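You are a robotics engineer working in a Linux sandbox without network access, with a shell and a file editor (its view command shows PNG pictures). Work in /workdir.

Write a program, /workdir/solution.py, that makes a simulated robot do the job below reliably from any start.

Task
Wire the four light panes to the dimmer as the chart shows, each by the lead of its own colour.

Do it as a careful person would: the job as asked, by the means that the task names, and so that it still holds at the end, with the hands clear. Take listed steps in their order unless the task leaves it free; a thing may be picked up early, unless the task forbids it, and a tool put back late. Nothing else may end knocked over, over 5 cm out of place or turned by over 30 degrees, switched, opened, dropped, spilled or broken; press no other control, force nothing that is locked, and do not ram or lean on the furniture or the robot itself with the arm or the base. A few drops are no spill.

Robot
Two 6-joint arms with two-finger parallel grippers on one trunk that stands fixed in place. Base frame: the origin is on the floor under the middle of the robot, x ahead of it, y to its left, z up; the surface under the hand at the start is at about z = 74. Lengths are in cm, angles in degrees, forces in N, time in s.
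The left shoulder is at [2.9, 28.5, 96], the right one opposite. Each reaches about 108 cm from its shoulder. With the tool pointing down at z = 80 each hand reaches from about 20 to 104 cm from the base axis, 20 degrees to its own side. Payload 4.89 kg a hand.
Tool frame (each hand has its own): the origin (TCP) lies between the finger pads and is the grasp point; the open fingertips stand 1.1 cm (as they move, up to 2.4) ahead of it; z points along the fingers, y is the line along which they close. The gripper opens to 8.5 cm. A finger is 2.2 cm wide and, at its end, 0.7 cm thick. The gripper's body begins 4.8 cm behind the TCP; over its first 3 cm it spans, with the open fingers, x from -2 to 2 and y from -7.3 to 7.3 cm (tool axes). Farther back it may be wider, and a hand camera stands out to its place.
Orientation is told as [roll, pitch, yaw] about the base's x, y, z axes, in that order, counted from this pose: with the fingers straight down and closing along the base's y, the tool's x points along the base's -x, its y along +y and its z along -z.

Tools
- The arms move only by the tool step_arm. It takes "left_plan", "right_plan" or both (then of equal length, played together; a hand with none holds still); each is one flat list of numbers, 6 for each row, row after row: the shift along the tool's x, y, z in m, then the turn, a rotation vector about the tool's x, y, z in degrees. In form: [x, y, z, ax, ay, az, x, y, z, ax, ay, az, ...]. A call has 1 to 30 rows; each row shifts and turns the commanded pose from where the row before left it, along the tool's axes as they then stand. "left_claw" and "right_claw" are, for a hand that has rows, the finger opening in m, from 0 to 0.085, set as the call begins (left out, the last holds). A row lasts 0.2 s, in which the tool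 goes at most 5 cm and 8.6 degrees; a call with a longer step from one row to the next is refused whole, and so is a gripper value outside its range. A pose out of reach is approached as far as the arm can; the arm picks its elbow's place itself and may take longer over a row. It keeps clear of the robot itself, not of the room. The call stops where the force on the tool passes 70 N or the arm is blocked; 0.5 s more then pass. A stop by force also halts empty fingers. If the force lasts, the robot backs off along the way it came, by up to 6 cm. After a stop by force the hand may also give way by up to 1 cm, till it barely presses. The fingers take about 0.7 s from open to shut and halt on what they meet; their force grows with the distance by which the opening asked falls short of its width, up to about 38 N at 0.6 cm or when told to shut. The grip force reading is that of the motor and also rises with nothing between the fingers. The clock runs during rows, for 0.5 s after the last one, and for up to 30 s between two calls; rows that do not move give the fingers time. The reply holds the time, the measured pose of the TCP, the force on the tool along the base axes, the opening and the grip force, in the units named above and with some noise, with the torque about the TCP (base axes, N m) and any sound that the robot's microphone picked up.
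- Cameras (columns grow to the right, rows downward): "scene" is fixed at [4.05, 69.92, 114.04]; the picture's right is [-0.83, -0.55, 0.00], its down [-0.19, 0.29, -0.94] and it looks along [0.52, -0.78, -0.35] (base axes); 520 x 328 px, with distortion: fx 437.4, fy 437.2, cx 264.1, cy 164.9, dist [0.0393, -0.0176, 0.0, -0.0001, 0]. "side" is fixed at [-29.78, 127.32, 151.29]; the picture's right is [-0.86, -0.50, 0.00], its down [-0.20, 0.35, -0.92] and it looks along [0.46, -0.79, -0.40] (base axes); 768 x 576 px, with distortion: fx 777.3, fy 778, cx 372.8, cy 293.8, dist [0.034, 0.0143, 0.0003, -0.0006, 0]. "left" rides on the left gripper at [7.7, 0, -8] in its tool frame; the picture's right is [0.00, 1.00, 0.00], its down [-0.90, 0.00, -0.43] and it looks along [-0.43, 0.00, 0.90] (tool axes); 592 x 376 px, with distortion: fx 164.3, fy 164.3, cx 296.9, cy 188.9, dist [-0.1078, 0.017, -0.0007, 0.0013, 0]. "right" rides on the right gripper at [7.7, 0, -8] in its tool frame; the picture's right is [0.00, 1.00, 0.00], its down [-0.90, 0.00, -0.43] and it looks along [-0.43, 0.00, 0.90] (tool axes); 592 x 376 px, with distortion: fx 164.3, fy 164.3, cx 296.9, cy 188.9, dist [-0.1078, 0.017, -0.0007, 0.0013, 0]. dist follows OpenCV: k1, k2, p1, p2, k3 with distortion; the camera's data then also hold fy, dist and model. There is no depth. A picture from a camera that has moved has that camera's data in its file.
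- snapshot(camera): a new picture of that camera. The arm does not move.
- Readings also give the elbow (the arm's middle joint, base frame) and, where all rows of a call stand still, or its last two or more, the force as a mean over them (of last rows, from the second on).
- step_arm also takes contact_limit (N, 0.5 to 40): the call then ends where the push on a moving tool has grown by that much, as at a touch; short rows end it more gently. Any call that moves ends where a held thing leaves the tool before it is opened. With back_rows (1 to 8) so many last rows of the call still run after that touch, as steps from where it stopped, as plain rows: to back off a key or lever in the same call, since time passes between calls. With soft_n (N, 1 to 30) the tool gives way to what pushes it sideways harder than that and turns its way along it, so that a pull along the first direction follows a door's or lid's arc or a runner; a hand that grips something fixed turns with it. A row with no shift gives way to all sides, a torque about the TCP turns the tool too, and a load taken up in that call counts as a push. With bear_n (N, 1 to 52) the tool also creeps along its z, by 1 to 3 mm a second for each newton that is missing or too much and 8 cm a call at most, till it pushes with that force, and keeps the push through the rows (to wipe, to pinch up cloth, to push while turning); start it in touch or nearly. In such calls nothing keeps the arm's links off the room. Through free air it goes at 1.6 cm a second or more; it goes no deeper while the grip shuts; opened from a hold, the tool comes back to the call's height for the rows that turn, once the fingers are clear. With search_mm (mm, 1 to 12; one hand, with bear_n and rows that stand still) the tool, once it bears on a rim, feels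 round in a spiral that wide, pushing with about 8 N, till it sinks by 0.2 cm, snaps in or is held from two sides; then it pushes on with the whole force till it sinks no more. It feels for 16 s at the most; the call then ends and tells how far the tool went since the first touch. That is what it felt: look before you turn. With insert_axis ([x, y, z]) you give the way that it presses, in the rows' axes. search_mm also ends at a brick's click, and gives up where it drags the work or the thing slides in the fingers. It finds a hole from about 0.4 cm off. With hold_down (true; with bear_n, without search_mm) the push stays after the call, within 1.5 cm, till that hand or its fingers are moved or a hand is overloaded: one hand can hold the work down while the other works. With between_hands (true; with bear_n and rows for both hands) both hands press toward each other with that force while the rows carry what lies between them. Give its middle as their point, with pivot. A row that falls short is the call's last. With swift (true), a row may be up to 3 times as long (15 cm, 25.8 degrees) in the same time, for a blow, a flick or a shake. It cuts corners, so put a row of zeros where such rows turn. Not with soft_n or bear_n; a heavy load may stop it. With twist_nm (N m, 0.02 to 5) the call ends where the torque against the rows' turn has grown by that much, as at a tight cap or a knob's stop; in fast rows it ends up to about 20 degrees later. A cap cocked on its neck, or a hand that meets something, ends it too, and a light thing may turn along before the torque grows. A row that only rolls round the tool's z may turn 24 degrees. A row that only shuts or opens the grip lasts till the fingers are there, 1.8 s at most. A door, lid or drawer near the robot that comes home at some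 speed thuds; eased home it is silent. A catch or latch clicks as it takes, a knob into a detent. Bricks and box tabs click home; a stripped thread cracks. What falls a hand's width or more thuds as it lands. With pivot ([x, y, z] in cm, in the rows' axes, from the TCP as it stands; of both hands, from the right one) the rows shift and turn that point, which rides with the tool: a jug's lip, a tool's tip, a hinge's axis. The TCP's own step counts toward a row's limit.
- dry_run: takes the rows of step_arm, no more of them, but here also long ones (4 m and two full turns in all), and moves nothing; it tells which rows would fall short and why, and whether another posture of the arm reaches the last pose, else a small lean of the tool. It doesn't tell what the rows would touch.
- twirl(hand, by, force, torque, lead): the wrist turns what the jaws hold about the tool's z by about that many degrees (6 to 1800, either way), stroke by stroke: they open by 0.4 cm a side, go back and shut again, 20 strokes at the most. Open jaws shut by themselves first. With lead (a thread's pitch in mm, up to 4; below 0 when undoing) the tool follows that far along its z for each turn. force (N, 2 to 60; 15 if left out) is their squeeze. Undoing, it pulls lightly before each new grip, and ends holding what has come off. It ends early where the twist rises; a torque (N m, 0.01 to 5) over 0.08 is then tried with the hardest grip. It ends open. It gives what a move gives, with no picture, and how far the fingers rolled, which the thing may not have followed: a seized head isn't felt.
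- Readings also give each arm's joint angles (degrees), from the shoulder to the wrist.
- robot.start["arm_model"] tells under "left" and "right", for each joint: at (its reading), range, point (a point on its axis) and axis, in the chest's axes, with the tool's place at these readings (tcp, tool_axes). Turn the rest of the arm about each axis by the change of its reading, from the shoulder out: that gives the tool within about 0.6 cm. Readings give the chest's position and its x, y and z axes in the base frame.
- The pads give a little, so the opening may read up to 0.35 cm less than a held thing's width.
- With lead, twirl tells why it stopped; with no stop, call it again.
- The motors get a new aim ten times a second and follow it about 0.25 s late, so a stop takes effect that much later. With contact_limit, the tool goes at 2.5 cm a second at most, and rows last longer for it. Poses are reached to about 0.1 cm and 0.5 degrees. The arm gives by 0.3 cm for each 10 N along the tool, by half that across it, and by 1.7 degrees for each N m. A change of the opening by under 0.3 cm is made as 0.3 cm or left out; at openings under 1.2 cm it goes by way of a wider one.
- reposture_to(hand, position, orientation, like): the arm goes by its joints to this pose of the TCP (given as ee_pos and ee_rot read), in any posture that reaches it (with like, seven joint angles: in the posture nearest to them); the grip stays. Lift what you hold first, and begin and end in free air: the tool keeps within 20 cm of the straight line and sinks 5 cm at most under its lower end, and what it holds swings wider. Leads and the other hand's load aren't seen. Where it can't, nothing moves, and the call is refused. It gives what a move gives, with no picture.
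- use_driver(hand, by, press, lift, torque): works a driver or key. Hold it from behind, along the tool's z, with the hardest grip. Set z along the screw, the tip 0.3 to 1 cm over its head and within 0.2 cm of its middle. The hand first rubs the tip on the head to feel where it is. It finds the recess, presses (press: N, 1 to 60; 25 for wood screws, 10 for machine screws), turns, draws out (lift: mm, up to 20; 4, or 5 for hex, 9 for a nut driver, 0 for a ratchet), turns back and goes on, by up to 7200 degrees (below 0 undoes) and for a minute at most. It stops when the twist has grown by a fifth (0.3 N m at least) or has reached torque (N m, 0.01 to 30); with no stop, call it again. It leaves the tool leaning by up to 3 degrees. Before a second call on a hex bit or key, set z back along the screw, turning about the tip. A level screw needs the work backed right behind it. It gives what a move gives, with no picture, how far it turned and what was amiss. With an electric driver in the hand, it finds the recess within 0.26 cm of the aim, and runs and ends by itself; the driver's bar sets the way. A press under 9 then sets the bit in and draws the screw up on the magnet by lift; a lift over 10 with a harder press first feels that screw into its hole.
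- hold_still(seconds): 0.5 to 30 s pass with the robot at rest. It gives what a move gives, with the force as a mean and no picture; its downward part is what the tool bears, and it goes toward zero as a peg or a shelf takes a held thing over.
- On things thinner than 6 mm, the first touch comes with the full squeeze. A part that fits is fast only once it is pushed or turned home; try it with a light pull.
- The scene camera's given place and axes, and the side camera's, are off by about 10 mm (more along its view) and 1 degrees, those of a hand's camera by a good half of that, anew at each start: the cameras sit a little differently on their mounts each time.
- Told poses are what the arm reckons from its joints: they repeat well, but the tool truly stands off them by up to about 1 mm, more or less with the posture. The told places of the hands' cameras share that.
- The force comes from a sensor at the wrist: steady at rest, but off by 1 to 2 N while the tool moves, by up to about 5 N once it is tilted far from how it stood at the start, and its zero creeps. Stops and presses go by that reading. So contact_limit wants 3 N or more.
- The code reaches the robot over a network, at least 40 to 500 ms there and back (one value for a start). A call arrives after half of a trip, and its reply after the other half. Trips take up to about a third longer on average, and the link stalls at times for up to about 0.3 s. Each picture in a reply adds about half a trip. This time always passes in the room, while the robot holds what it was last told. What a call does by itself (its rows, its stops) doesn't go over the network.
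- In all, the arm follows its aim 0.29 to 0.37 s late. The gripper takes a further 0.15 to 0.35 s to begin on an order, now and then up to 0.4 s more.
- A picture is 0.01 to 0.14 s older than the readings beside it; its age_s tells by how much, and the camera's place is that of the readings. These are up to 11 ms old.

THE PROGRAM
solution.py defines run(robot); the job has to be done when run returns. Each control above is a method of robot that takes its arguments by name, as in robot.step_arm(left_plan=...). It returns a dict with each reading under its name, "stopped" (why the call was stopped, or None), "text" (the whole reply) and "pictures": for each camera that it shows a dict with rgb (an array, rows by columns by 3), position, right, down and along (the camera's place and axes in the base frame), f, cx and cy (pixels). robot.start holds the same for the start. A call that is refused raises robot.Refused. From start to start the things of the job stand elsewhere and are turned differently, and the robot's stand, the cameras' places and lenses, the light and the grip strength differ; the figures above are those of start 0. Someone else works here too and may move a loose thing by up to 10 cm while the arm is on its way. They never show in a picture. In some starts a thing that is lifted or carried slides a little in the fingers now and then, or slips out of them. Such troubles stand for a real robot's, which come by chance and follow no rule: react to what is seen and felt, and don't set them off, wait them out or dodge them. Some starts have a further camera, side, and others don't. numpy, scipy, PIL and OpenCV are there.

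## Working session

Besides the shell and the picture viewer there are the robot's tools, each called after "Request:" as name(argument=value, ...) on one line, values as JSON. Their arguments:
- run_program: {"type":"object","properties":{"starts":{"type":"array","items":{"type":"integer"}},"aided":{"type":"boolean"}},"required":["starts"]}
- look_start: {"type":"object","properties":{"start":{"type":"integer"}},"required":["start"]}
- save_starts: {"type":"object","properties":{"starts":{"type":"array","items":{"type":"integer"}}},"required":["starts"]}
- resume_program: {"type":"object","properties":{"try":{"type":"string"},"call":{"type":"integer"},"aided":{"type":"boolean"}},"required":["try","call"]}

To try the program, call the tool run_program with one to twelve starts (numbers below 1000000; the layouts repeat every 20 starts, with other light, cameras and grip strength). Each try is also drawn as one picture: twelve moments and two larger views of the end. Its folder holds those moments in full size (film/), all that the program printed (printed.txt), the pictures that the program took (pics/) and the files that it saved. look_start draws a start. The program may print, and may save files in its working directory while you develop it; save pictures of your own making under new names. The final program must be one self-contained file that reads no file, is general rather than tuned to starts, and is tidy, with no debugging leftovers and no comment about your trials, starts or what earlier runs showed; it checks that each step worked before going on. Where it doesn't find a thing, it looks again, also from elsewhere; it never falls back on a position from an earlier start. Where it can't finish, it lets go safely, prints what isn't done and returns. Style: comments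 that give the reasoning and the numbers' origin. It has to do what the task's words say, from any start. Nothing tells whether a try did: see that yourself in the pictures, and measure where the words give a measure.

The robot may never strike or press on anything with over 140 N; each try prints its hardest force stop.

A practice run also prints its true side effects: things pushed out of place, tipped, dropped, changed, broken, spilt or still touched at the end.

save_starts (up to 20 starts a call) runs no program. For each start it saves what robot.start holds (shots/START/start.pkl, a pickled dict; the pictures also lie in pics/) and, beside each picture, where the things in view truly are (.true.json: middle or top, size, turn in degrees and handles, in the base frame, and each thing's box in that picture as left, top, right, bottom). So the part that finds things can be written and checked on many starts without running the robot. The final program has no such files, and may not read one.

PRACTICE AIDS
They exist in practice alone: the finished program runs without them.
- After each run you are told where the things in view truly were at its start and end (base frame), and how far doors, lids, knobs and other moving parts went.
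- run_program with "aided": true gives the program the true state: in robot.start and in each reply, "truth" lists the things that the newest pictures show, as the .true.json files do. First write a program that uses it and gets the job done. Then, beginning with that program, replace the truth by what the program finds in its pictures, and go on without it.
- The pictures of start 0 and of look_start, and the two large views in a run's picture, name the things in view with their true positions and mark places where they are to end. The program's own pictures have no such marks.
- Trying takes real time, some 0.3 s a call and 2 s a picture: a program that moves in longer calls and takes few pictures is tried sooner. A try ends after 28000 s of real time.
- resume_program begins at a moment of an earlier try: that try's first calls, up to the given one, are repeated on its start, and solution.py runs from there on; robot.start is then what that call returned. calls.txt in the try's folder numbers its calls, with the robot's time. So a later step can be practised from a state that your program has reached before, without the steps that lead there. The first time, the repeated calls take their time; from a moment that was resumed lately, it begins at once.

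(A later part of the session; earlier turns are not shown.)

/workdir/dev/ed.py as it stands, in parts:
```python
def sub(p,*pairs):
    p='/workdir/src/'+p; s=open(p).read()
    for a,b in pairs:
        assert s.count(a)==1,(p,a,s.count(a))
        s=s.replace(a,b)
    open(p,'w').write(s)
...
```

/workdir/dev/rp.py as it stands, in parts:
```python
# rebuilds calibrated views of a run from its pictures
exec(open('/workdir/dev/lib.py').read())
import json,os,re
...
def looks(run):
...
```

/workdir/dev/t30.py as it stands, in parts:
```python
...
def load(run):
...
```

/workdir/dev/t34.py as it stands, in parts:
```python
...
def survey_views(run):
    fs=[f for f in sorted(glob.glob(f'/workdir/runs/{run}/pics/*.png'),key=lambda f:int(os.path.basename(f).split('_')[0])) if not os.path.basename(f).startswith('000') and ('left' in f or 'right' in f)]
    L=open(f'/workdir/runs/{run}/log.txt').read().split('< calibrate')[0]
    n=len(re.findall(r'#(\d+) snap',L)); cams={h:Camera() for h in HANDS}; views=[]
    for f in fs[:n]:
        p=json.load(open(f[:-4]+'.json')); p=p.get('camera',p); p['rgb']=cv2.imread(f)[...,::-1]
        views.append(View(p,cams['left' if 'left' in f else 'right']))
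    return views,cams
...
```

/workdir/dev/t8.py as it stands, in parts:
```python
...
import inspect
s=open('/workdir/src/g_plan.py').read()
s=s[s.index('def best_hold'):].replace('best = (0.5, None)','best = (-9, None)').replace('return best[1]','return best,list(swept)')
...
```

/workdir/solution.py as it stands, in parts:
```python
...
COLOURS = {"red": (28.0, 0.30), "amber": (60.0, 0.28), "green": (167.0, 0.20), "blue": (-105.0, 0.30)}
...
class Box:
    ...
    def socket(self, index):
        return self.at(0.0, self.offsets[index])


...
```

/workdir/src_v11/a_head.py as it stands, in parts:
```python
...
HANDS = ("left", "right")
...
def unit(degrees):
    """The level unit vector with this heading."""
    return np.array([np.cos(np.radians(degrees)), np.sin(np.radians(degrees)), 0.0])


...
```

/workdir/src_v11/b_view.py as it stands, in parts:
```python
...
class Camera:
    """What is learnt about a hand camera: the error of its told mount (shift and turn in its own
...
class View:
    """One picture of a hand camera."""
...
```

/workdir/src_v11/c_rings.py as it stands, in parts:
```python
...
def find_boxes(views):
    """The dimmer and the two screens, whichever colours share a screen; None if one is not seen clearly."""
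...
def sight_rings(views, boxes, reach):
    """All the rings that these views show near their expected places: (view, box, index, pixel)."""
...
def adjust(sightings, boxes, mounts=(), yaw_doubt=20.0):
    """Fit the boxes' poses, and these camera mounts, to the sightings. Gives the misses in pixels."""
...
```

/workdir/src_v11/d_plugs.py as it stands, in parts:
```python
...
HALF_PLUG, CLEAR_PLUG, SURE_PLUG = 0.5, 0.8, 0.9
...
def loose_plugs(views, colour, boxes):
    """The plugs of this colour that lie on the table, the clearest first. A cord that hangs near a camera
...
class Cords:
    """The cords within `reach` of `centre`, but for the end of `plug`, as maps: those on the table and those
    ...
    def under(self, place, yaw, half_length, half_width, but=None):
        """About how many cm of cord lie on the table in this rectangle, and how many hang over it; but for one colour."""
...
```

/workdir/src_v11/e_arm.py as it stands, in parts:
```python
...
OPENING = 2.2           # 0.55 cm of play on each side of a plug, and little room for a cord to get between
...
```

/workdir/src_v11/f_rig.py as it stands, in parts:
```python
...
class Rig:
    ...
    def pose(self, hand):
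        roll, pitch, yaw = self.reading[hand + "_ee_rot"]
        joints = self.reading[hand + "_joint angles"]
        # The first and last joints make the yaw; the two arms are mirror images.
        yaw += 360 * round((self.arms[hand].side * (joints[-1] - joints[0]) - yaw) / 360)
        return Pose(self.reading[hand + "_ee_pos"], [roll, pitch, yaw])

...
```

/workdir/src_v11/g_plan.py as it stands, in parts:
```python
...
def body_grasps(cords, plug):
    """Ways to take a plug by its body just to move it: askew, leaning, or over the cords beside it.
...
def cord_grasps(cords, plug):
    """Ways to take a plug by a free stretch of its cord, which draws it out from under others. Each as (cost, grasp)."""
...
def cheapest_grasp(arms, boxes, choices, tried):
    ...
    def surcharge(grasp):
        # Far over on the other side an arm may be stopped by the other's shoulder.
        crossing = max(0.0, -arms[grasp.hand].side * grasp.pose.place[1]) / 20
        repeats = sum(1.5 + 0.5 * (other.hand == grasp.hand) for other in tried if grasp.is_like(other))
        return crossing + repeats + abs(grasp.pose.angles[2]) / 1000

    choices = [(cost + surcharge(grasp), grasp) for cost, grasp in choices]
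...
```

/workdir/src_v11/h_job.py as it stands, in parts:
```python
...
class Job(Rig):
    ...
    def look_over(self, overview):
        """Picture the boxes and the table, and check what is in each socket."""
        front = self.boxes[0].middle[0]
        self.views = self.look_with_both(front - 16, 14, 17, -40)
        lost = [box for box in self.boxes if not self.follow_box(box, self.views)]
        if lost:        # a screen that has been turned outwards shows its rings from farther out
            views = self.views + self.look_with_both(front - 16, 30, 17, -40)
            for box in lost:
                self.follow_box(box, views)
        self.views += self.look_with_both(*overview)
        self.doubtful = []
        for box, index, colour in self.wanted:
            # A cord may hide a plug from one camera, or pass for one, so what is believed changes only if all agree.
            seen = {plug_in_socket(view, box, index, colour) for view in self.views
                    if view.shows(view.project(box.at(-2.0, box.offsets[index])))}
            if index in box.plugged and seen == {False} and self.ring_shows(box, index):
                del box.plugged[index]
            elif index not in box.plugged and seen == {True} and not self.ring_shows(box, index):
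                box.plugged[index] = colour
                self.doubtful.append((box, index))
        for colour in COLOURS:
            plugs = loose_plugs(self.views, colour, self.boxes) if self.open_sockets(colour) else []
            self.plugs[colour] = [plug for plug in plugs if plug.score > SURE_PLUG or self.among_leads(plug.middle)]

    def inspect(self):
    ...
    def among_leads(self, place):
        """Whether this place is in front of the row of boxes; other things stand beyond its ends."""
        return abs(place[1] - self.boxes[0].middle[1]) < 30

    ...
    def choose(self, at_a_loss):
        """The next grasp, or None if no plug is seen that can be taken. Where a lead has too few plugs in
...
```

```bash
cd /workdir && cat dev/lib.py | head -20; cat > dev/y1.py <<'EOF'
exec(open('/workdir/dev/lib.py').read())
import json,os,re,sys
def pic(f):
    j=json.load(open(f[:-4]+'.json')); j['rgb']=cv2.imread(f)[...,::-1].copy(); return j
run='070_start504'
fs=[f for f in sorted(glob.glob(f'/workdir/runs/{run}/pics/*.png'),key=lambda f:int(os.path.basename(f).split('_')[0])) if not os.path.basename(f).startswith('000') and ('left' in f or 'right' in f)]
cams={h:Camera() for h in HANDS}
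num=lambda f:int(os.path.basename(f).split('_')[0])
V=[View(pic(f),cams['left' if 'left' in f else 'right']) for f in fs]
N=[num(f) for f in fs]
boxes=find_boxes(V[2:6])
for reach in (2.0,.6): adjust(sight_rings(V[2:15],boxes,reach),boxes,[c.mount for c in cams.values()])
print([(b.kinds,b.middle.round(2),round(b.yaw,1)) for b in boxes],[c.mount.round(2) for c in cams.values()])
for b in boxes:
    for i,c in enumerate(['red','green','blue','amber'] if b.is_dimmer else b.kinds):
        if c!='blue': b.plugged[i]=c
pickle.dump(([(cams[h].mount.tolist(),cams[h].white.tolist()) for h in HANDS],[(b.kinds,b.middle.tolist(),float(b.yaw),b.plugged) for b in boxes]),open('/tmp/state504.pkl','wb'))
st=pickle.load(open(sorted(glob.glob('/workdir/shots/*/start.pkl'))[0],'rb'))
class R: start=st; Refused=Exception
J=Job(R())
for n in (469,489,508,527,550,580,599,615,634,656,686):
    k=N.index(n); vs=V[k-3:k+1]
    ps=loose_plugs(vs,'blue',boxes)
    print(n,[(p.middle[:2].round(1).tolist(),round(p.heading),round(p.score,2)) for p in ps])
    for p in ps[:2]:
        c=Cords(vs,boxes,p.middle,7.0,p)
        bg=sorted(body_grasps(c,p),key=lambda x:x[0]); cg=sorted(cord_grasps(Cords(vs,boxes,p.middle,13.0),p),key=lambda x:x[0])
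        print('    way',np.round(max(c.under(p.middle + 0.2 * unit(p.heading), p.heading, 1.7, OPENING / 2 + 0.7)),2),'body',[(round(x,2),g.tips.round(1).tolist(),g.pose.angles.round().tolist()) for x,g in bg[:1]],'cord',[(round(x,2),g.tips.round(1).tolist()) for x,g in cg[:1]])
EOF
time python3 dev/y1.py; awk '$1>=425 && $1<=445' runs/070_start504/calls.txt | tr '\n' ';'
```

```text
import glob,pickle,numpy as np,cv2,time,sys
src=''.join(open(f).read() for f in sorted(glob.glob('/workdir/src/[a-x]_*.py')))
exec(compile(src,'sol','exec'))
def survey(S):
    d=pickle.load(open(f'/workdir/survey/{S}.pkl','rb'))
    T={t['name']:t for l in d['log'] for t in l['truth']}
    return d,T
def true_box(t):
    yaw=(t['yaw']%180)-90
    return np.array(t['centre'])[:2]-4.5*unit(yaw)[:2],yaw
NAMES={'dimmer':('white',)*4,'green and amber screen':('green','amber'),'red and blue screen':('red','blue')}
[(('white', 'white', 'white', 'white'), array([56.04,  0.57, 78.25]), np.float64(2.6)), (('red', 'blue'), array([ 52.7 , -22.37,  78.23]), np.float64(-13.3)), (('green', 'amber'), array([53.19, 23.26, 78.26]), np.float64(6.2))] [array([ 0.33, -0.03, -1.12, -0.34, -0.15, -0.72]), array([ 0.04, -0.08, -0.46,  0.26,  0.65, -0.23])]
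469 [([36.8, 2.4], 15, np.float64(0.69)), ([33.2, 1.6], -168, np.float64(0.68)), ([26.5, 0.8], -174, np.float64(0.67)), ([42.1, 4.2], 15, np.float64(0.62)), ([51.7, -0.8], -57, np.float64(0.16)), ([52.0, 5.9], -51, np.float64(0.12))]
    way 2.13 body [(np.float64(1.33), [37.9, 2.7, 74.1], [0.0, 0.0, 40.0])] cord [(np.float64(1.45), [31.1, 1.2, 74.1])]
    way 0.88 body [(np.float64(0.47), [32.1, 1.4, 74.1], [0.0, 0.0, -168.0])] cord [(np.float64(1.85), [29.4, 0.8, 74.1])]
489 [([28.1, -19.9], -144, np.float64(0.76)), ([37.7, -9.3], 48, np.float64(0.74)), ([33.4, -13.8], -135, np.float64(0.74)), ([36.1, -11.1], -130, np.float64(0.7))]
    way 3.3 body [(np.float64(2.22), [28.9, -19.3, 74.1], [0.0, 0.0, -119.0])] cord [(np.float64(0.69), [31.0, -16.8, 74.1])]
    way 1.47 body [(np.float64(0.65), [37.0, -10.0, 74.4], [0.0, 0.0, 48.0])] cord [(np.float64(0.67), [35.0, -12.1, 74.1])]
508 [([25.6, -23.9], -171, np.float64(0.76)), ([37.9, -15.7], 45, np.float64(0.73)), ([33.1, -20.0], -144, np.float64(0.68)), ([34.2, -19.2], 34, np.float64(0.63))]
    way 5.07 body [(np.float64(2.32), [26.5, -23.7, 74.1], [0.0, 0.0, -146.0])] cord [(np.float64(0.73), [30.0, -22.3, 74.1])]
    way 0.0 body [(np.float64(0.0), [37.9, -15.7, 74.1], [0.0, 0.0, 45.0])] cord [(np.float64(0.69), [35.0, -18.5, 74.1])]
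527 [([33.5, -27.2], -159, np.float64(0.63)), ([45.0, -29.3], -80, np.float64(0.18))]
    way 0.0 body [(np.float64(0.0), [33.5, -27.2, 74.1], [0.0, 0.0, -159.0])] cord [(np.float64(1.08), [30.1, -29.3, 74.1])]
    way 0.0 body [(np.float64(0.0), [45.0, -29.3, 74.1], [0.0, 0.0, -80.0])] cord [(np.float64(1.63), [39.7, -22.1, 74.1])]
550 [([33.7, -27.1], -159, np.float64(0.6)), ([45.0, -29.4], -78, np.float64(0.17))]
    way 0.0 body [(np.float64(0.0), [33.7, -27.1, 74.1], [0.0, 0.0, -159.0])] cord [(np.float64(1.11), [30.3, -29.2, 74.1])]
    way 0.0 body [(np.float64(0.0), [45.0, -29.4, 74.1], [0.0, 0.0, -78.0])] cord [(np.float64(1.64), [39.4, -22.4, 74.1])]
580 [([24.6, -31.1], -172, np.float64(0.75)), ([33.5, -27.4], -154, np.float64(0.67)), ([36.2, -25.7], -138, np.float64(0.65)), ([44.9, -29.3], -78, np.float64(0.17))]
    way 1.18 body [(np.float64(0.43), [25.6, -31.0, 74.1], [0.0, 0.0, -172.0])] cord [(np.float64(0.99), [29.5, -29.7, 74.1])]
    way 0.0 body [(np.float64(0.0), [33.5, -27.4, 74.1], [0.0, 0.0, -154.0])] cord [(np.float64(0.93), [30.1, -29.4, 74.1])]
599 [([26.2, -31.3], 136, np.float64(0.85)), ([42.1, -34.6], 4, np.float64(0.77)), ([34.8, -34.5], 172, np.float64(0.48)), ([47.7, -45.5], -88, np.float64(0.25))]
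    way 0.13 body [(np.float64(0.26), [25.4, -30.5, 74.1], [0.0, 0.0, 136.0])] cord [(np.float64(0.9), [29.6, -34.1, 74.1])]
    way 4.65 body [(np.float64(0.15), [41.1, -34.7, 74.1], [0.0, 0.0, 4.0])] cord [(np.float64(0.87), [44.2, -41.2, 74.1])]
615 [([26.0, -31.5], 146, np.float64(0.83)), ([41.4, -34.4], -2, np.float64(0.77)), ([34.4, -33.8], 166, np.float64(0.66)), ([37.2, -34.3], 178, np.float64(0.57)), ([47.5, -45.5], -98, np.float64(0.24))]
    way 0.37 body [(np.float64(0.44), [26.0, -31.5, 74.4], [0.0, 0.0, 146.0])] cord [(np.float64(0.7), [30.2, -33.6, 74.1])]
    way 1.95 body [(np.float64(0.0), [41.4, -34.4, 74.1], [0.0, 0.0, -2.0])] cord [(np.float64(1.06), [30.2, -33.6, 74.1])]
634 [([26.0, -31.4], 148, np.float64(0.83)), ([41.3, -34.3], -2, np.float64(0.78)), ([36.4, -34.2], 178, np.float64(0.57)), ([47.9, -45.7], -93, np.float64(0.25))]
    way 0.18 body [(np.float64(0.28), [26.8, -32.0, 74.1], [0.0, 0.0, 148.0])] cord [(np.float64(0.71), [30.0, -33.4, 74.1])]
    way 1.17 body [(np.float64(0.0), [41.3, -34.3, 74.1], [0.0, 0.0, -2.0])] cord [(np.float64(1.03), [31.1, -33.6, 74.1])]
656 [([26.0, -31.5], 148, np.float64(0.83)), ([41.4, -34.4], -2, np.float64(0.81)), ([36.9, -34.3], -180, np.float64(0.6)), ([47.9, -45.8], -93, np.float64(0.36))]
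    way 10.75 body [(np.float64(4.52), [26.9, -32.0, 74.1], [0.0, 0.0, 148.0])] cord [(np.float64(0.98), [30.7, -33.6, 74.1])]
    way 0.88 body [(np.float64(0.0), [41.4, -34.4, 74.1], [0.0, 0.0, -2.0])] cord [(np.float64(0.72), [43.5, -38.7, 74.1])]
686 [([25.9, -31.4], 148, np.float64(0.87)), ([41.3, -34.4], -2, np.float64(0.76)), ([36.9, -34.2], -180, np.float64(0.58)), ([47.7, -45.7], -98, np.float64(0.26))]
    way 2.2 body [(np.float64(0.72), [25.0, -30.9, 74.1], [0.0, 0.0, 124.0])] cord [(np.float64(0.68), [29.4, -33.2, 74.1])]
    way 0.28 body [(np.float64(0.0), [41.3, -34.4, 74.1], [0.0, 0.0, -2.0])] cord [(np.float64(1.01), [31.0, -33.6, 74.1])]
425 1037.7 s step_arm;426 1039.8 s step_arm;427 1041.4 s step_arm;428 1042.9 s step_arm;429 1050.7 s step_arm;430 1054.5 s step_arm;431 1057.9 s step_arm;432 1058.1 s snapshot;433 1058.5 s snapshot;434 1063.7 s step_arm;435 1066.3 s step_arm;436 1066.5 s snapshot;437 1066.9 s snapshot;438 1071.2 s step_arm;439 1073.7 s step_arm;440 1078.0 s step_arm;441 1079.9 s step_arm;442 1081.6 s step_arm;443 1093.9 s step_arm;444 1096.1 s step_arm;445 1097.6 s step_arm;real	0m28.534s
user	0m28.527s
sys	0m2.817s
```

```bash
cd /workdir && nproc && sed -n 30,45p dev/rp.py && cat > dev/y2.py <<'EOF'
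exec(open('/workdir/dev/rp.py').read())
from multiprocessing import Pool
import itertools
cv2.setNumThreads(1)
def job(run):
    out=[]
    for k,(views,boxes,*rest) in enumerate(itertools.islice(looks(run),0,8,4)):
        front,mid=boxes[0].middle[:2]
        for colour in ('red','amber'):
            for p in loose_plugs(views,colour,boxes):
                if abs(p.middle[1]-mid)>=30 and p.score<=SURE_PLUG: out.append((run,k,colour,round(p.middle[0]-front,1),round(p.middle[1],1),round(p.score,2)))
    return out
runs=sorted(os.path.basename(os.path.dirname(f)) for f in glob.glob('/workdir/runs/06[68]_*/looks.pkl'))
with Pool(os.cpu_count()) as P: res=sum(P.map(job,runs),[])
print(len(runs),len(res))
for r in sorted(res,key=lambda r:r[3])[:25]: print(*r)
EOF
time OMP_NUM_THREADS=1 timeout 170 python3 dev/y2.py
```

```text
2
        views=[]
        for f,call,mount,white in vs:
            if isinstance(f,int): f=[g for g in sorted(glob.glob(f'/workdir/runs/{run}/pics/*.png'),key=lambda f:int(os.path.basename(f).split('_')[0])) if not os.path.basename(g).startswith('000') and ('left' in g or 'right' in g)][f]
            c=Camera(); c.mount[:]=mount; c.white=white; v=View(pic(f),c); v.call=call; views.append(v)
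        boxes=[]
        for k,m,y,pl in bs: b=Box(k,m,y); b.plugged=dict(pl); boxes.append(b)
        yield (views,boxes,*rest)
24 139
068_start431 0 amber -14.8 32.6 0.51
068_start425 0 amber -1.3 48.8 0.69
068_start425 0 amber -1.3 43.0 0.61
068_start425 1 amber -1.2 43.2 0.67
068_start425 1 amber -1.0 49.8 0.66
068_start425 0 amber -0.9 50.1 0.64
068_start424 1 amber -0.8 49.1 0.72
068_start424 0 amber -0.7 49.4 0.73
068_start424 0 amber -0.7 43.4 0.65
068_start424 1 amber -0.7 43.2 0.71
066_start414 0 amber 0.1 43.6 0.76
066_start414 1 amber 0.1 43.3 0.75
068_start431 0 amber 0.1 44.2 0.71
068_start431 0 amber 0.1 38.4 0.7
068_start431 1 amber 0.1 44.2 0.71
068_start431 1 amber 0.1 38.5 0.58
068_start454 0 amber 0.1 43.6 0.76
066_start434 0 amber 0.2 43.6 0.78
068_start429 1 amber 0.2 43.3 0.67
068_start454 0 amber 0.2 49.7 0.77
068_start454 1 amber 0.2 49.8 0.77
068_start454 1 amber 0.2 43.6 0.71
066_start413 0 amber 0.3 39.4 0.75
066_start413 0 amber 0.3 33.4 0.7
066_start413 1 amber 0.3 39.4 0.74
real	0m43.502s
user	1m20.001s
sys	0m3.532s
```

```bash
cd /workdir && PYTHONPATH=dev python3 - <<'EOF'
from ed import sub
sub('h_job.py',
("""            self.plugs[colour] = [plug for plug in plugs if plug.score > SURE_PLUG or self.among_leads(plug.middle)]
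""",
"""            # The things that half pass for plugs stand level with the boxes, so the table's near part counts in full.
            self.plugs[colour] = [plug for plug in plugs
                                  if plug.score > SURE_PLUG or self.among_leads(plug.middle) or plug.middle[0] < front - 12]
"""))
sub('g_plan.py',
("""        return crossing + repeats + abs(grasp.pose.angles[2]) / 1000
""",
"""        # A lead whose strands are twisted together follows its cord as a whole; only a hold on one plug parts them.
        pulls = sum(other.by_cord and other.plug.colour == grasp.plug.colour for other in tried)
        return crossing + repeats + 2.0 * (grasp.by_cord and pulls >= 2) + abs(grasp.pose.angles[2]) / 1000
"""))
EOF
dev/mk.sh && awk 'length>125' solution.py; diff final_070.py solution.py; cat > dev/y3.py <<'EOF'
src=open('/workdir/dev/y1.py').read().split('for n in (469')[0]
exec(src)
J.boxes=boxes; J.edge=22.5
J.wanted=[(boxes[0],i,c) for i,c in enumerate(('red','green','blue','amber'))]+[(b,i,c) for b in boxes[1:] for i,c in enumerate(b.kinds)]
front=boxes[0].middle[0]
for n in (469,489,508,615,686):
    k=N.index(n); J.views=V[k-3:k+1]
    J.plugs={c:[] for c in COLOURS}
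    J.plugs['blue']=[p for p in loose_plugs(J.views,'blue',boxes) if p.score>SURE_PLUG or J.among_leads(p.middle) or p.middle[0]<front-12]
    g=J.choose(False); J.tried.append(g); J.freed='blue'
    print(n,g.hand,'cord' if g.by_cord else 'body',g.socket and g.socket[1],g.tips.round(1),g.pose.angles.round(),round(g.plug.score,2))
EOF
python3 dev/y3.py | tail -5
```

```text
935c935,937
<         return crossing + repeats + abs(grasp.pose.angles[2]) / 1000
---
>         # A lead whose strands are twisted together follows its cord as a whole; only a hold on one plug parts them.
>         pulls = sum(other.by_cord and other.plug.colour == grasp.plug.colour for other in tried)
>         return crossing + repeats + 2.0 * (grasp.by_cord and pulls >= 2) + abs(grasp.pose.angles[2]) / 1000
1194c1196,1198
<             self.plugs[colour] = [plug for plug in plugs if plug.score > SURE_PLUG or self.among_leads(plug.middle)]
---
>             # The things that half pass for plugs stand level with the boxes, so the table's near part counts in full.
>             self.plugs[colour] = [plug for plug in plugs
>                                   if plug.score > SURE_PLUG or self.among_leads(plug.middle) or plug.middle[0] < front - 12]
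469 left cord None [31.1  1.2 74.1] [ 0.  0. 10.] 0.69
489 right cord None [ 35.  -12.1  74.1] [ 0.  0. 45.] 0.74
508 right cord None [ 35.  -18.5  74.1] [ 0.  0. 39.] 0.73
615 right body None [ 26.8 -32.   74.4] [  0.  20. -34.] 0.83
686 right body None [ 25.  -30.9  74.4] [  0.  20. -32.] 0.87
```

```bash
cd /workdir && cp src_v11/g_plan.py src/g_plan.py && dev/mk.sh && diff final_070.py solution.py; python3 dev/y3.py | tail -2; cp solution.py final_071.py
```

```text
1194c1194,1196
<             self.plugs[colour] = [plug for plug in plugs if plug.score > SURE_PLUG or self.among_leads(plug.middle)]
---
>             # The things that half pass for plugs stand level with the boxes, so the table's near part counts in full.
>             self.plugs[colour] = [plug for plug in plugs
>                                   if plug.score > SURE_PLUG or self.among_leads(plug.middle) or plug.middle[0] < front - 12]
615 right body None [ 26.8 -32.   74.4] [  0.  20. -34.] 0.83
686 right body None [ 25.  -30.9  74.4] [  0.  20. -32.] 0.87
```

Request:
run_program(starts=[524,544,512,513,514,515,516,517,518,519,520,521])

```text
start 524: the program ran to its end; ended at 1491 s after 666 calls; force stops 0; side effects: none; picture: runs/071_start524/film.png
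truly, at the start (base frame, cm): green lead middle [41.4, -29.3, 74.3]; green plug middle [42.1, -14.8, 74.5], turned -11.0 degrees; green plug middle [46.8, -15.7, 74.5], turned -7.0 degrees; amber lead middle [39.4, 14.3, 74.2]; amber plug middle [29.8, 3.5, 74.5], turned -6.0 degrees; amber plug middle [33.7, 0.8, 74.5], turned -16.0 degrees; red lead middle [44.8, 19.6, 74.3]; red plug middle [40.0, 5.9, 74.6], turned -25.0 degrees; red plug middle [44.7, 5.0, 74.5], turned -7.0 degrees; blue lead middle [39.2, -31.8, 74.4]; blue plug middle [33.0, -18.5, 74.5], turned 38.0 degrees; blue plug middle [37.7, -17.5, 74.6], turned 10.0 degrees; green and amber screen middle [57.7, 23.7, 83.9], turned -84.0 degrees; red and blue screen middle [57.1, -23.5, 83.9], turned -103.0 degrees; dimmer middle [60.5, 0.7, 77.3], turned -87.0 degrees; brass thumb nut middle [60.5, 40.0, 74.7], turned 90.0 degrees
truly, at the end (base frame, cm): green lead middle [44.2, 8.6, 75.7]; green plug middle [51.5, 28.1, 78.2], turned -77.0 degrees; green plug middle [53.4, 1.3, 78.2], turned 99.0 degrees; amber lead middle [45.5, 6.3, 76.0]; amber plug middle [55.0, -7.7, 78.2], turned -93.0 degrees; amber plug middle [52.7, 18.0, 78.2], turned -86.0 degrees; red lead middle [40.4, -6.8, 75.5]; red plug middle [52.8, -17.2, 78.2], turned 79.0 degrees; red plug middle [52.7, 5.9, 78.2], turned -80.0 degrees; blue lead middle [44.0, -10.0, 76.5]; blue plug middle [50.4, -27.1, 78.2], turned -93.0 degrees; blue plug middle [54.2, -3.2, 78.2], turned 1.0 degrees
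All four panes are wired as the chart shows.

start 544: the program ran to its end; ended at 2008 s after 748 calls; force stops 0; side effects: none; picture: runs/071_start544/film.png
truly, at the start (base frame, cm): green lead middle [41.4, -29.3, 74.3]; green plug middle [42.1, -14.8, 74.5], turned -11.0 degrees; green plug middle [46.8, -15.7, 74.5], turned -7.0 degrees; amber lead middle [39.4, 14.3, 74.2]; amber plug middle [29.8, 3.5, 74.5], turned -6.0 degrees; amber plug middle [33.7, 0.8, 74.5], turned -16.0 degrees; red lead middle [44.8, 19.6, 74.3]; red plug middle [40.0, 5.9, 74.6], turned -25.0 degrees; red plug middle [44.7, 5.0, 74.5], turned -7.0 degrees; blue lead middle [39.2, -31.8, 74.4]; blue plug middle [33.0, -18.5, 74.5], turned 38.0 degrees; blue plug middle [37.7, -17.5, 74.6], turned 10.0 degrees; red and blue screen middle [57.1, -23.5, 83.9], turned -103.0 degrees; green and amber screen middle [57.7, 23.7, 83.9], turned -84.0 degrees; dimmer middle [60.5, 0.7, 77.3], turned -87.0 degrees; brass thumb nut middle [60.5, 40.0, 74.7], turned 90.0 degrees
truly, at the end (base frame, cm): green lead middle [40.8, 14.1, 75.8]; green plug middle [51.4, 28.2, 78.2], turned -77.0 degrees; green plug middle [54.7, 2.8, 78.2], turned 92.0 degrees; amber lead middle [42.5, 2.3, 76.0]; amber plug middle [55.1, -6.4, 78.2], turned -92.0 degrees; amber plug middle [52.5, 18.0, 78.2], turned -86.0 degrees; red lead middle [40.8, -3.2, 75.6]; red plug middle [52.7, -17.2, 78.2], turned 81.0 degrees; red plug middle [54.5, 7.4, 78.2], turned -91.0 degrees; blue lead middle [46.1, -12.3, 75.8]; blue plug middle [54.9, -1.8, 78.2], turned -90.0 degrees; blue plug middle [50.4, -27.1, 78.2], turned 77.0 degrees
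All four panes are wired as the chart shows.

start 512: the program ran to its end; ended at 1118 s after 516 calls; force stops 0; side effects: none; picture: runs/071_start512/film.png
truly, at the start (base frame, cm): green lead middle [48.4, -16.2, 74.2]; green plug middle [43.3, -3.5, 74.5], turned -164.0 degrees; green plug middle [47.6, -1.4, 74.5], turned 27.0 degrees; amber lead middle [32.8, 23.1, 74.2]; amber plug middle [27.7, 9.5, 74.5], turned 2.0 degrees; amber plug middle [32.4, 8.6, 74.5], turned -6.0 degrees; red lead middle [43.3, 29.5, 74.2]; red plug middle [43.7, 14.9, 74.5], turned 25.0 degrees; red plug middle [48.4, 15.8, 74.5], turned 17.0 degrees; blue lead middle [37.0, -18.2, 74.2]; blue plug middle [31.9, -4.6, 74.5], turned 163.0 degrees; blue plug middle [36.6, -3.7, 74.5], turned 15.0 degrees; green and amber screen middle [59.4, 23.9, 83.9], turned -82.0 degrees; red and blue screen middle [56.7, -24.3, 83.9], turned -101.0 degrees; wiring chart middle [78.6, -5.9, 91.3], turned -80.0 degrees; brass thumb nut middle [60.5, 40.0, 74.7], turned 90.0 degrees
truly, at the end (base frame, cm): green lead middle [40.7, 12.7, 75.8]; green plug middle [53.1, 28.1, 78.2], turned -79.0 degrees; green plug middle [52.5, 3.2, 78.2], turned -96.0 degrees; amber lead middle [40.0, 6.9, 75.8]; amber plug middle [51.5, -6.0, 78.2], turned -103.0 degrees; amber plug middle [54.5, 18.0, 78.2], turned 101.0 degrees; red lead middle [42.7, -1.1, 75.9]; red plug middle [51.9, -18.3, 78.2], turned 84.0 degrees; red plug middle [53.1, 7.7, 78.2], turned 85.0 degrees; blue lead middle [45.4, -9.7, 76.8]; blue plug middle [52.0, -1.4, 78.2], turned -97.0 degrees; blue plug middle [50.1, -28.3, 78.2], turned -100.0 degrees
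All four panes are wired as the chart shows.

start 513: the program ran to its end; ended at 978 s after 447 calls; force stops 0; side effects: none; picture: runs/071_start513/film.png
truly, at the start (base frame, cm): green lead middle [43.0, -29.7, 74.2]; green plug middle [39.0, -15.7, 74.5], turned 152.0 degrees; green plug middle [43.8, -15.1, 74.5], turned 11.0 degrees; amber lead middle [38.8, 23.7, 74.2]; amber plug middle [37.8, 9.2, 74.5], turned 19.0 degrees; amber plug middle [42.6, 9.6, 74.5], turned 10.0 degrees; red lead middle [49.3, 20.0, 74.2]; red plug middle [46.5, 5.7, 74.5], turned 12.0 degrees; red plug middle [51.3, 5.6, 74.5], turned 4.0 degrees; blue lead middle [30.6, -21.2, 74.2]; blue plug middle [29.0, -6.7, 74.5], turned 148.0 degrees; blue plug middle [33.8, -7.0, 74.5], turned 1.0 degrees; red and blue screen middle [59.3, -33.1, 83.9], turned -94.0 degrees; green and amber screen middle [59.2, 13.8, 83.9], turned -87.0 degrees; dimmer middle [59.6, -9.8, 77.3], turned -93.0 degrees; wiring chart middle [77.3, -9.5, 91.3], turned -95.0 degrees
truly, at the end (base frame, cm): green lead middle [41.0, 3.8, 75.8]; green plug middle [53.2, 18.6, 78.2], turned 80.0 degrees; green plug middle [54.0, -7.2, 78.2], turned -90.0 degrees; amber lead middle [41.4, -1.8, 75.9]; amber plug middle [53.6, -16.4, 78.2], turned -100.0 degrees; amber plug middle [53.8, 8.4, 78.2], turned 156.0 degrees; red lead middle [42.1, -17.7, 75.6]; red plug middle [53.9, -27.7, 78.2], turned -102.0 degrees; red plug middle [54.3, -2.6, 78.2], turned 89.0 degrees; blue lead middle [41.5, -23.6, 75.8]; blue plug middle [53.9, -11.8, 78.2], turned 87.0 degrees; blue plug middle [53.3, -37.8, 78.2], turned 86.0 degrees; grooved post middle [58.2, 48.0, 81.5],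 turned 0.0 degrees
All four panes are wired as the chart shows.

start 514: the program ran to its end; ended at 1259 s after 541 calls; force stops 0; side effects: none; picture: runs/071_start514/film.png
truly, at the start (base frame, cm): green lead middle [50.9, -23.6, 74.2]; green plug middle [42.8, -11.5, 74.5], turned 71.0 degrees; green plug middle [47.2, -9.5, 74.5], turned 27.0 degrees; amber lead middle [38.3, 15.4, 74.2]; amber plug middle [35.7, 1.1, 74.5], turned 12.0 degrees; amber plug middle [40.5, 1.0, 74.5], turned 4.0 degrees; red lead middle [50.5, 15.6, 74.2]; red plug middle [50.1, 1.1, 74.5], turned 27.0 degrees; red plug middle [54.9, 1.7, 74.5], turned 14.0 degrees; blue lead middle [34.0, -28.9, 74.2]; blue plug middle [32.8, -14.4, 74.5], turned 147.0 degrees; blue plug middle [37.6, -14.8, 74.5], turned -1.0 degrees; green and amber screen middle [65.3, 23.9, 83.9], turned -88.0 degrees; red and blue screen middle [60.3, -23.2, 84.0], turned -86.0 degrees; brass thumb nut middle [65.5, 40.0, 74.7], turned 90.0 degrees; brass thumb nut middle [60.0, 43.0, 74.7], turned 90.0 degrees
truly, at the end (base frame, cm): green lead middle [53.0, 12.6, 76.3]; green plug middle [59.4, 28.7, 78.2], turned -88.0 degrees; green plug middle [58.8, 1.9, 78.2], turned 98.0 degrees; amber lead middle [47.3, 6.2, 75.6]; amber plug middle [59.5, -7.2, 78.2], turned 95.0 degrees; amber plug middle [59.9, 18.5, 78.2], turned 101.0 degrees; red lead middle [44.0, -5.1, 75.6]; red plug middle [54.3, -18.6, 78.2], turned 161.0 degrees; red plug middle [58.6, 6.5, 78.2], turned 98.0 degrees; blue lead middle [44.6, -15.3, 75.9]; blue plug middle [59.2, -2.6, 78.2], turned 90.0 degrees; blue plug middle [55.1, -28.8, 78.2], turned -84.0 degrees
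All four panes are wired as the chart shows.

start 515: the program ran to its end; ended at 1148 s after 519 calls; force stops 0; side effects: none; picture: runs/071_start515/film.png
truly, at the start (base frame, cm): green lead middle [42.7, -30.8, 74.2]; green plug middle [43.6, -16.3, 74.5], turned 132.0 degrees; green plug middle [48.2, -17.3, 74.5], turned -9.0 degrees; amber lead middle [40.5, 26.5, 74.3]; amber plug middle [31.6, 13.9, 74.5], turned -28.0 degrees; amber plug middle [34.9, 14.3, 74.5], turned 151.0 degrees; red lead middle [44.2, 20.1, 74.3]; red plug middle [41.2, 4.2, 74.5], turned 172.0 degrees; red plug middle [45.9, 7.8, 74.5], turned 168.0 degrees; blue lead middle [30.5, -27.3, 74.2]; blue plug middle [30.8, -12.8, 74.5], turned 140.0 degrees; blue plug middle [35.5, -13.7, 74.5], turned -7.0 degrees; red and blue screen middle [57.3, -23.1, 83.9], turned -91.0 degrees; green and amber screen middle [55.3, 24.9, 83.9], turned -79.0 degrees; wiring chart middle [77.4, -10.8, 91.3], turned -77.0 degrees; brass thumb nut middle [60.5, 40.0, 74.7], turned 90.0 degrees
truly, at the end (base frame, cm): green lead middle [38.4, 13.8, 75.5]; green plug middle [48.8, 28.8, 78.2], turned -75.0 degrees; green plug middle [52.9, 2.6, 78.2], turned -89.0 degrees; amber lead middle [44.9, 6.5, 77.1]; amber plug middle [52.8, -6.6, 78.2], turned -90.0 degrees; amber plug middle [50.7, 18.8, 78.2], turned -79.0 degrees; red lead middle [39.6, -4.4, 75.6]; red plug middle [51.6, -17.9, 78.2], turned -102.0 degrees; red plug middle [53.0, 7.2, 78.2], turned 91.0 degrees; blue lead middle [39.5, -14.7, 75.8]; blue plug middle [52.8, -2.0, 78.2], turned 83.0 degrees; blue plug middle [51.4, -28.1, 78.2], turned 87.0 degrees
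All four panes are wired as the chart shows.

start 516: the program ran to its end; ended at 1354 s after 569 calls; force stops 0; side effects: none; picture: runs/071_start516/film.png
truly, at the start (base frame, cm): green lead middle [51.4, -23.3, 74.2]; green plug middle [45.7, -10.9, 74.5], turned -168.0 degrees; green plug middle [49.8, -8.5, 74.5], turned 32.0 degrees; amber lead middle [47.0, 32.6, 74.2]; amber plug middle [47.7, 18.1, 74.5], turned 25.0 degrees; amber plug middle [52.4, 19.1, 74.5], turned 17.0 degrees; red lead middle [55.6, 13.5, 74.2]; red plug middle [49.1, 0.5, 74.5], turned 128.0 degrees; red plug middle [53.7, -0.9, 74.5], turned -8.0 degrees; blue lead middle [34.8, -21.6, 74.2]; blue plug middle [33.4, -7.1, 74.5], turned 147.0 degrees; blue plug middle [38.1, -7.4, 74.5], turned 0.0 degrees; green and amber screen middle [65.0, 23.8, 83.9], turned -86.0 degrees; red and blue screen middle [60.7, -22.1, 83.9], turned -80.0 degrees; wiring chart middle [79.8, 1.2, 91.3], turned -87.0 degrees; dimmer middle [63.3, 1.0, 77.3], turned -87.0 degrees
truly, at the end (base frame, cm): green lead middle [45.5, 15.5, 75.6]; green plug middle [58.9, 28.5, 78.2], turned -82.0 degrees; green plug middle [57.6, 3.1, 78.2], turned -87.0 degrees; amber lead middle [45.9, 6.6, 75.6]; amber plug middle [57.8, -6.1, 78.2], turned -92.0 degrees; amber plug middle [59.7, 18.3, 78.2], turned 108.0 degrees; red lead middle [44.0, -3.6, 75.9]; red plug middle [57.3, 7.7, 78.2], turned -87.0 degrees; red plug middle [54.2, -18.0, 78.2], turned -80.0 degrees; blue lead middle [44.3, -15.1, 75.9]; blue plug middle [57.7, -1.5, 78.2], turned 87.0 degrees; blue plug middle [55.8, -28.1, 78.2], turned 89.0 degrees
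All four panes are wired as the chart shows.

start 517: the program ran to its end; ended at 1144 s after 495 calls; force stops 0; side effects: none; picture: runs/071_start517/film.png
truly, at the start (base frame, cm): green lead middle [48.8, -26.0, 74.2]; green plug middle [44.7, -12.0, 74.5], turned 152.0 degrees; green plug middle [49.4, -11.4, 74.5], turned 11.0 degrees; amber lead middle [33.9, 33.2, 74.2]; amber plug middle [33.5, 18.6, 74.5], turned 24.0 degrees; amber plug middle [37.9, 19.3, 74.5], turned 8.0 degrees; red lead middle [41.3, 27.0, 74.2]; red plug middle [39.2, 12.6, 74.5], turned 6.0 degrees; red plug middle [43.9, 12.7, 74.5], turned 13.0 degrees; blue lead middle [32.0, -14.6, 74.2]; blue plug middle [32.7, 0.0, 74.5], turned 139.0 degrees; blue plug middle [37.4, -1.1, 74.5], turned -9.0 degrees; red and blue screen middle [59.7, -23.8, 83.9], turned -89.0 degrees; green and amber screen middle [59.2, 25.2, 83.9], turned -82.0 degrees; wiring chart middle [77.0, -7.1, 91.3], turned -91.0 degrees; brass thumb nut middle [60.5, 40.0, 74.7], turned 90.0 degrees
truly, at the end (base frame, cm): green lead middle [40.7, 15.9, 75.8]; green plug middle [52.9, 29.5, 78.2], turned 93.0 degrees; green plug middle [54.0, 3.0, 78.2], turned -93.0 degrees; amber lead middle [40.6, 7.7, 75.8]; amber plug middle [52.4, -6.1, 78.2], turned -94.0 degrees; amber plug middle [54.3, 19.4, 78.2], turned 106.0 degrees; red lead middle [42.7, -7.6, 75.8]; red plug middle [54.0, -18.8, 78.2], turned -105.0 degrees; red plug middle [54.9, 7.5, 78.2], turned 80.0 degrees; blue lead middle [42.1, -14.1, 75.8]; blue plug middle [53.3, -1.6, 78.2], turned 77.0 degrees; blue plug middle [54.0, -29.0, 78.2], turned -87.0 degrees
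All four panes are wired as the chart shows.

start 518: the program ran to its end; ended at 1105 s after 468 calls; force stops 0; side effects: none; picture: runs/071_start518/film.png
truly, at the start (base frame, cm): green lead middle [39.7, -15.9, 74.5]; green plug middle [39.1, -1.6, 74.5], turned 4.0 degrees; green plug middle [43.8, -2.3, 74.5], turned -7.0 degrees; amber lead middle [31.6, 25.4, 74.3]; amber plug middle [26.6, 11.8, 74.5], turned -3.0 degrees; amber plug middle [31.3, 10.8, 74.5], turned -8.0 degrees; red lead middle [35.1, 22.7, 74.3]; red plug middle [38.3, 8.5, 74.5], turned 19.0 degrees; red plug middle [42.6, 10.3, 74.5], turned 23.0 degrees; blue lead middle [39.6, -24.8, 74.2]; blue plug middle [31.9, -12.5, 74.5], turned 54.0 degrees; blue plug middle [36.3, -10.7, 74.5], turned 26.0 degrees; red and blue screen middle [56.5, -23.9, 83.9], turned -99.0 degrees; green and amber screen middle [58.7, 24.2, 83.9], turned -103.0 degrees; wiring chart middle [74.8, 7.4, 91.3], turned -93.0 degrees; dimmer middle [59.4, 0.1, 77.3], turned -100.0 degrees
truly, at the end (base frame, cm): green lead middle [41.7, 17.6, 75.9]; green plug middle [54.3, 30.5, 78.2], turned 65.0 degrees; green plug middle [54.2, 3.4, 78.2], turned -97.0 degrees; amber lead middle [39.8, 8.8, 75.8]; amber plug middle [52.5, -5.7, 78.2], turned -103.0 degrees; amber plug middle [52.0, 20.6, 78.2], turned -103.0 degrees; red lead middle [40.8, -2.8, 75.7]; red plug middle [51.6, -17.9, 78.2], turned -108.0 degrees; red plug middle [55.0, 7.9, 78.2], turned 84.0 degrees; blue lead middle [39.4, -13.5, 77.0]; blue plug middle [53.4, -1.2, 78.2], turned -104.0 degrees; blue plug middle [50.1, -28.0, 78.2], turned 77.0 degrees
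All four panes are wired as the chart shows.

start 519: the program ran to its end; ended at 1463 s after 578 calls; force stops 0; side effects: none; picture: runs/071_start519/film.png
truly, at the start (base frame, cm): green lead middle [37.5, -31.9, 74.2]; green plug middle [38.9, -17.4, 74.5], turned 130.0 degrees; green plug middle [43.5, -18.6, 74.5], turned -11.0 degrees; amber lead middle [49.6, 2.8, 74.2]; amber plug middle [38.9, -7.0, 74.5], turned -34.0 degrees; amber plug middle [42.6, -9.9, 74.5], turned 141.0 degrees; red lead middle [52.7, 25.1, 74.2]; red plug middle [43.7, 13.7, 74.5], turned -23.0 degrees; red plug middle [47.9, 11.3, 74.5], turned 149.0 degrees; blue lead middle [30.0, -21.0, 74.2]; blue plug middle [28.4, -6.6, 74.5], turned 148.0 degrees; blue plug middle [33.2, -6.8, 74.5], turned 0.0 degrees; red and blue screen middle [59.2, -28.3, 83.9], turned -90.0 degrees; green and amber screen middle [59.0, 18.4, 84.0], turned -91.0 degrees; brass thumb nut middle [60.5, 35.0, 74.7], turned 90.0 degrees; lantern roof middle [72.5, 39.5, 75.6], turned -90.0 degrees
truly, at the end (base frame, cm): green lead middle [40.5, 9.9, 75.7]; green plug middle [53.1, 23.2, 78.2], turned 74.0 degrees; green plug middle [53.1, -3.2, 78.2], turned 92.0 degrees; amber lead middle [48.5, -1.5, 77.6]; amber plug middle [53.2, 13.0, 78.2], turned -90.0 degrees; amber plug middle [53.8, -12.4, 78.2], turned -85.0 degrees; red lead middle [40.2, -11.5, 75.6]; red plug middle [53.4, -23.2, 78.2], turned 148.0 degrees; red plug middle [52.7, 1.3, 78.2], turned 97.0 degrees; blue lead middle [41.0, -21.4, 75.8]; blue plug middle [53.4, -7.8, 78.2], turned 95.0 degrees; blue plug middle [53.6, -33.4, 78.2], turned 81.0 degrees
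All four panes are wired as the chart shows.

start 520: the program ran to its end; ended at 1260 s after 533 calls; force stops 0; side effects: none; picture: runs/071_start520/film.png
truly, at the start (base frame, cm): green lead middle [50.3, -19.3, 74.3]; green plug middle [45.2, -5.6, 74.5], turned -157.0 degrees; green plug middle [50.0, -4.9, 74.5], turned -173.0 degrees; amber lead middle [41.4, 29.3, 74.2]; amber plug middle [34.2, 16.6, 74.5], turned -8.0 degrees; amber plug middle [38.7, 15.0, 74.5], turned -16.0 degrees; red lead middle [43.6, 16.9, 74.2]; red plug middle [41.2, 2.5, 74.5], turned 38.0 degrees; red plug middle [45.4, 4.8, 74.5], turned 40.0 degrees; blue lead middle [44.3, -23.5, 74.3]; blue plug middle [35.6, -11.7, 74.5], turned 27.0 degrees; blue plug middle [40.0, -9.7, 74.5], turned 25.0 degrees; green and amber screen middle [65.5, 23.7, 83.9], turned -90.0 degrees; red and blue screen middle [64.3, -23.9, 83.9], turned -85.0 degrees; brass thumb nut middle [65.5, 40.0, 74.7], turned 90.0 degrees; brass thumb nut middle [60.0, 43.0, 74.7], turned 90.0 degrees
truly, at the end (base frame, cm): green lead middle [46.7, 15.2, 75.5]; green plug middle [59.9, 28.8, 78.2], turned 88.0 degrees; green plug middle [58.4, 1.9, 78.2], turned -89.0 degrees; amber lead middle [49.5, 4.0, 75.9]; amber plug middle [59.8, 18.6, 78.2], turned -94.0 degrees; amber plug middle [58.3, -7.3, 78.2], turned -89.0 degrees; red lead middle [46.3, -7.3, 75.5]; red plug middle [58.2, -19.3, 78.2], turned -100.0 degrees; red plug middle [58.6, 6.5, 78.2], turned 94.0 degrees; blue lead middle [49.2, -13.7, 76.3]; blue plug middle [58.4, -2.7, 78.2], turned 87.0 degrees; blue plug middle [59.0, -29.4, 78.2], turned -80.0 degrees
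All four panes are wired as the chart shows.

start 521: the program ran to its end; ended at 1039 s after 484 calls; force stops 0; side effects: none; picture: runs/071_start521/film.png
truly, at the start (base frame, cm): green lead middle [42.3, -21.2, 74.3]; green plug middle [45.2, -7.4, 74.5], turned 158.0 degrees; green plug middle [50.0, -8.4, 74.5], turned -15.0 degrees; amber lead middle [25.0, 18.3, 74.1]; amber plug middle [29.0, 4.3, 74.5], turned -155.0 degrees; amber plug middle [33.3, 6.4, 74.5], turned -155.0 degrees; red lead middle [44.6, 23.8, 74.2]; red plug middle [43.1, 9.3, 74.5], turned 18.0 degrees; red plug middle [47.9, 9.6, 74.5], turned 9.0 degrees; blue lead middle [38.0, -16.1, 74.3]; blue plug middle [35.1, -2.0, 74.5], turned -178.0 degrees; blue plug middle [39.8, -1.6, 74.5], turned -177.0 degrees; red and blue screen middle [58.4, -23.3, 83.9], turned -85.0 degrees; green and amber screen middle [60.1, 23.0, 83.9], turned -95.0 degrees; dimmer middle [59.9, -0.2, 77.3], turned -89.0 degrees; wiring chart middle [79.7, 3.8, 91.3], turned -97.0 degrees
truly, at the end (base frame, cm): green lead middle [42.8, 16.4, 75.6]; green plug middle [54.8, 28.6, 78.2], turned 82.0 degrees; green plug middle [54.2, 2.0, 78.2], turned 91.0 degrees; amber lead middle [41.5, 5.9, 75.7]; amber plug middle [54.3, -7.2, 78.2], turned -126.0 degrees; amber plug middle [54.0, 18.4, 78.2], turned -97.0 degrees; red lead middle [41.6, -8.3, 76.0]; red plug middle [52.3, -18.7, 78.2], turned 94.0 degrees; red plug middle [54.0, 6.6, 78.2], turned 93.0 degrees; blue lead middle [42.6, -15.5, 75.9]; blue plug middle [54.2, -2.6, 78.2], turned 90.0 degrees; blue plug middle [53.1, -28.8, 78.2], turned 91.0 degrees
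All four panes are wired as the chart shows.
```

View /workdir/runs/071_start524/film.png

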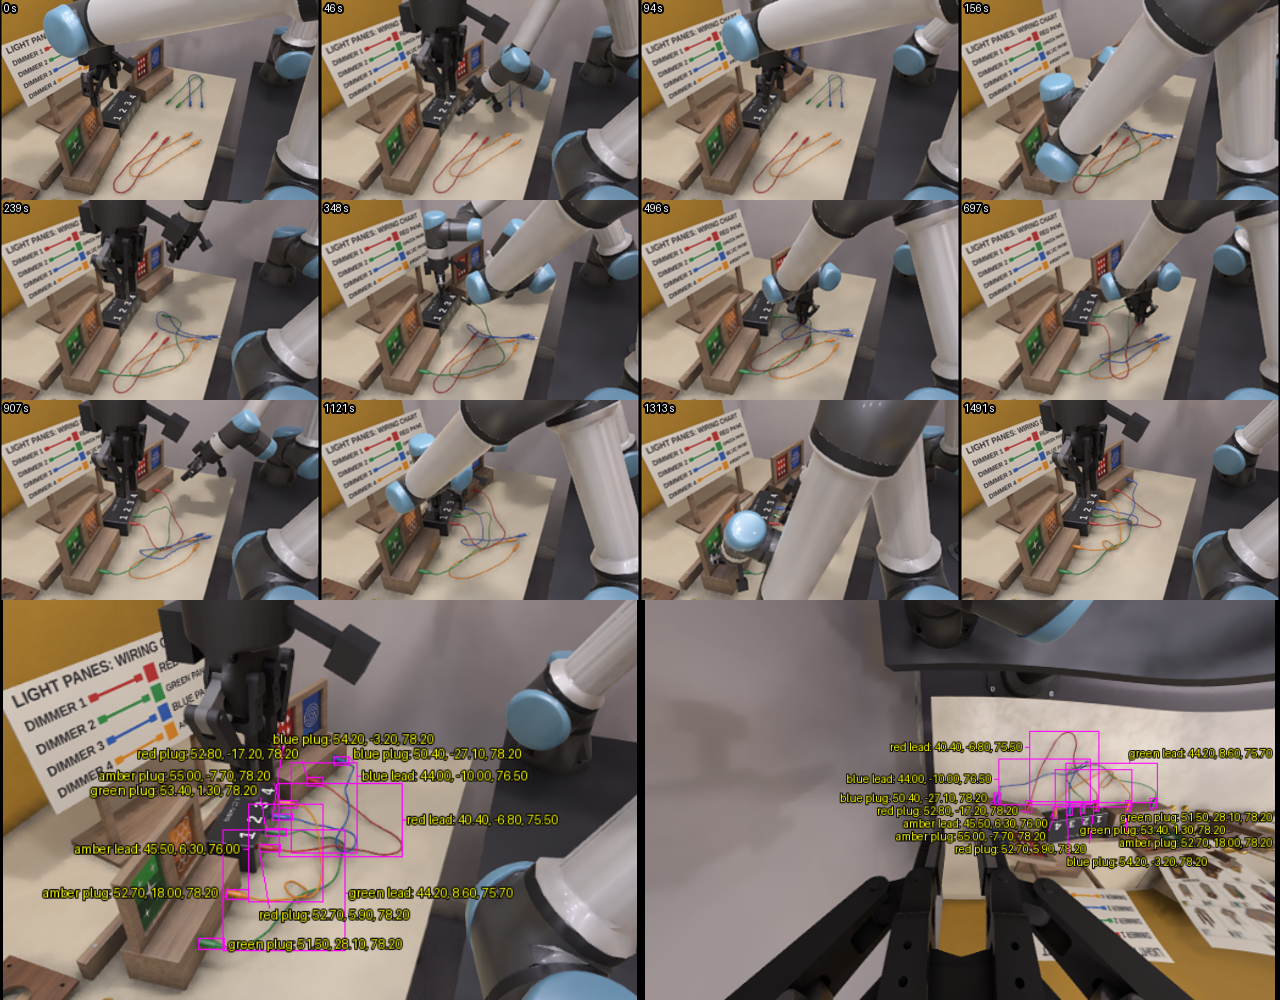

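```bash
cd /workdir && cmp solution.py runs/071_start521/solution.py && echo same && grep -n -E "^import|^from|open\(" solution.py && ls runs/071_start521/film | tail -4 && python3 - <<'EOF'
import glob,os,cv2,numpy as np
T=[]
for r in sorted(glob.glob('runs/071_start*')):
    im=cv2.imread(r+'/film.png'); t=cv2.resize(im[400:600,960:1280],None,fx=1.5,fy=1.5,interpolation=cv2.INTER_CUBIC)
    cv2.putText(t,r[-3:],(420,20),0,.7,(0,255,255),2); T.append(t)
cv2.imwrite('/tmp/ends.png',np.vstack([np.hstack(T[i:i+4]) for i in range(0,12,4)]))
EOF
```

```text
same
9:import collections
10:import contextlib
11:import functools
12:import itertools
14:import cv2
15:import numpy as np
16:from scipy.optimize import least_squares
17:from scipy.spatial.transform import Rotation
08_645s.png
09_842s.png
10_935s.png
11_1039s.png
```

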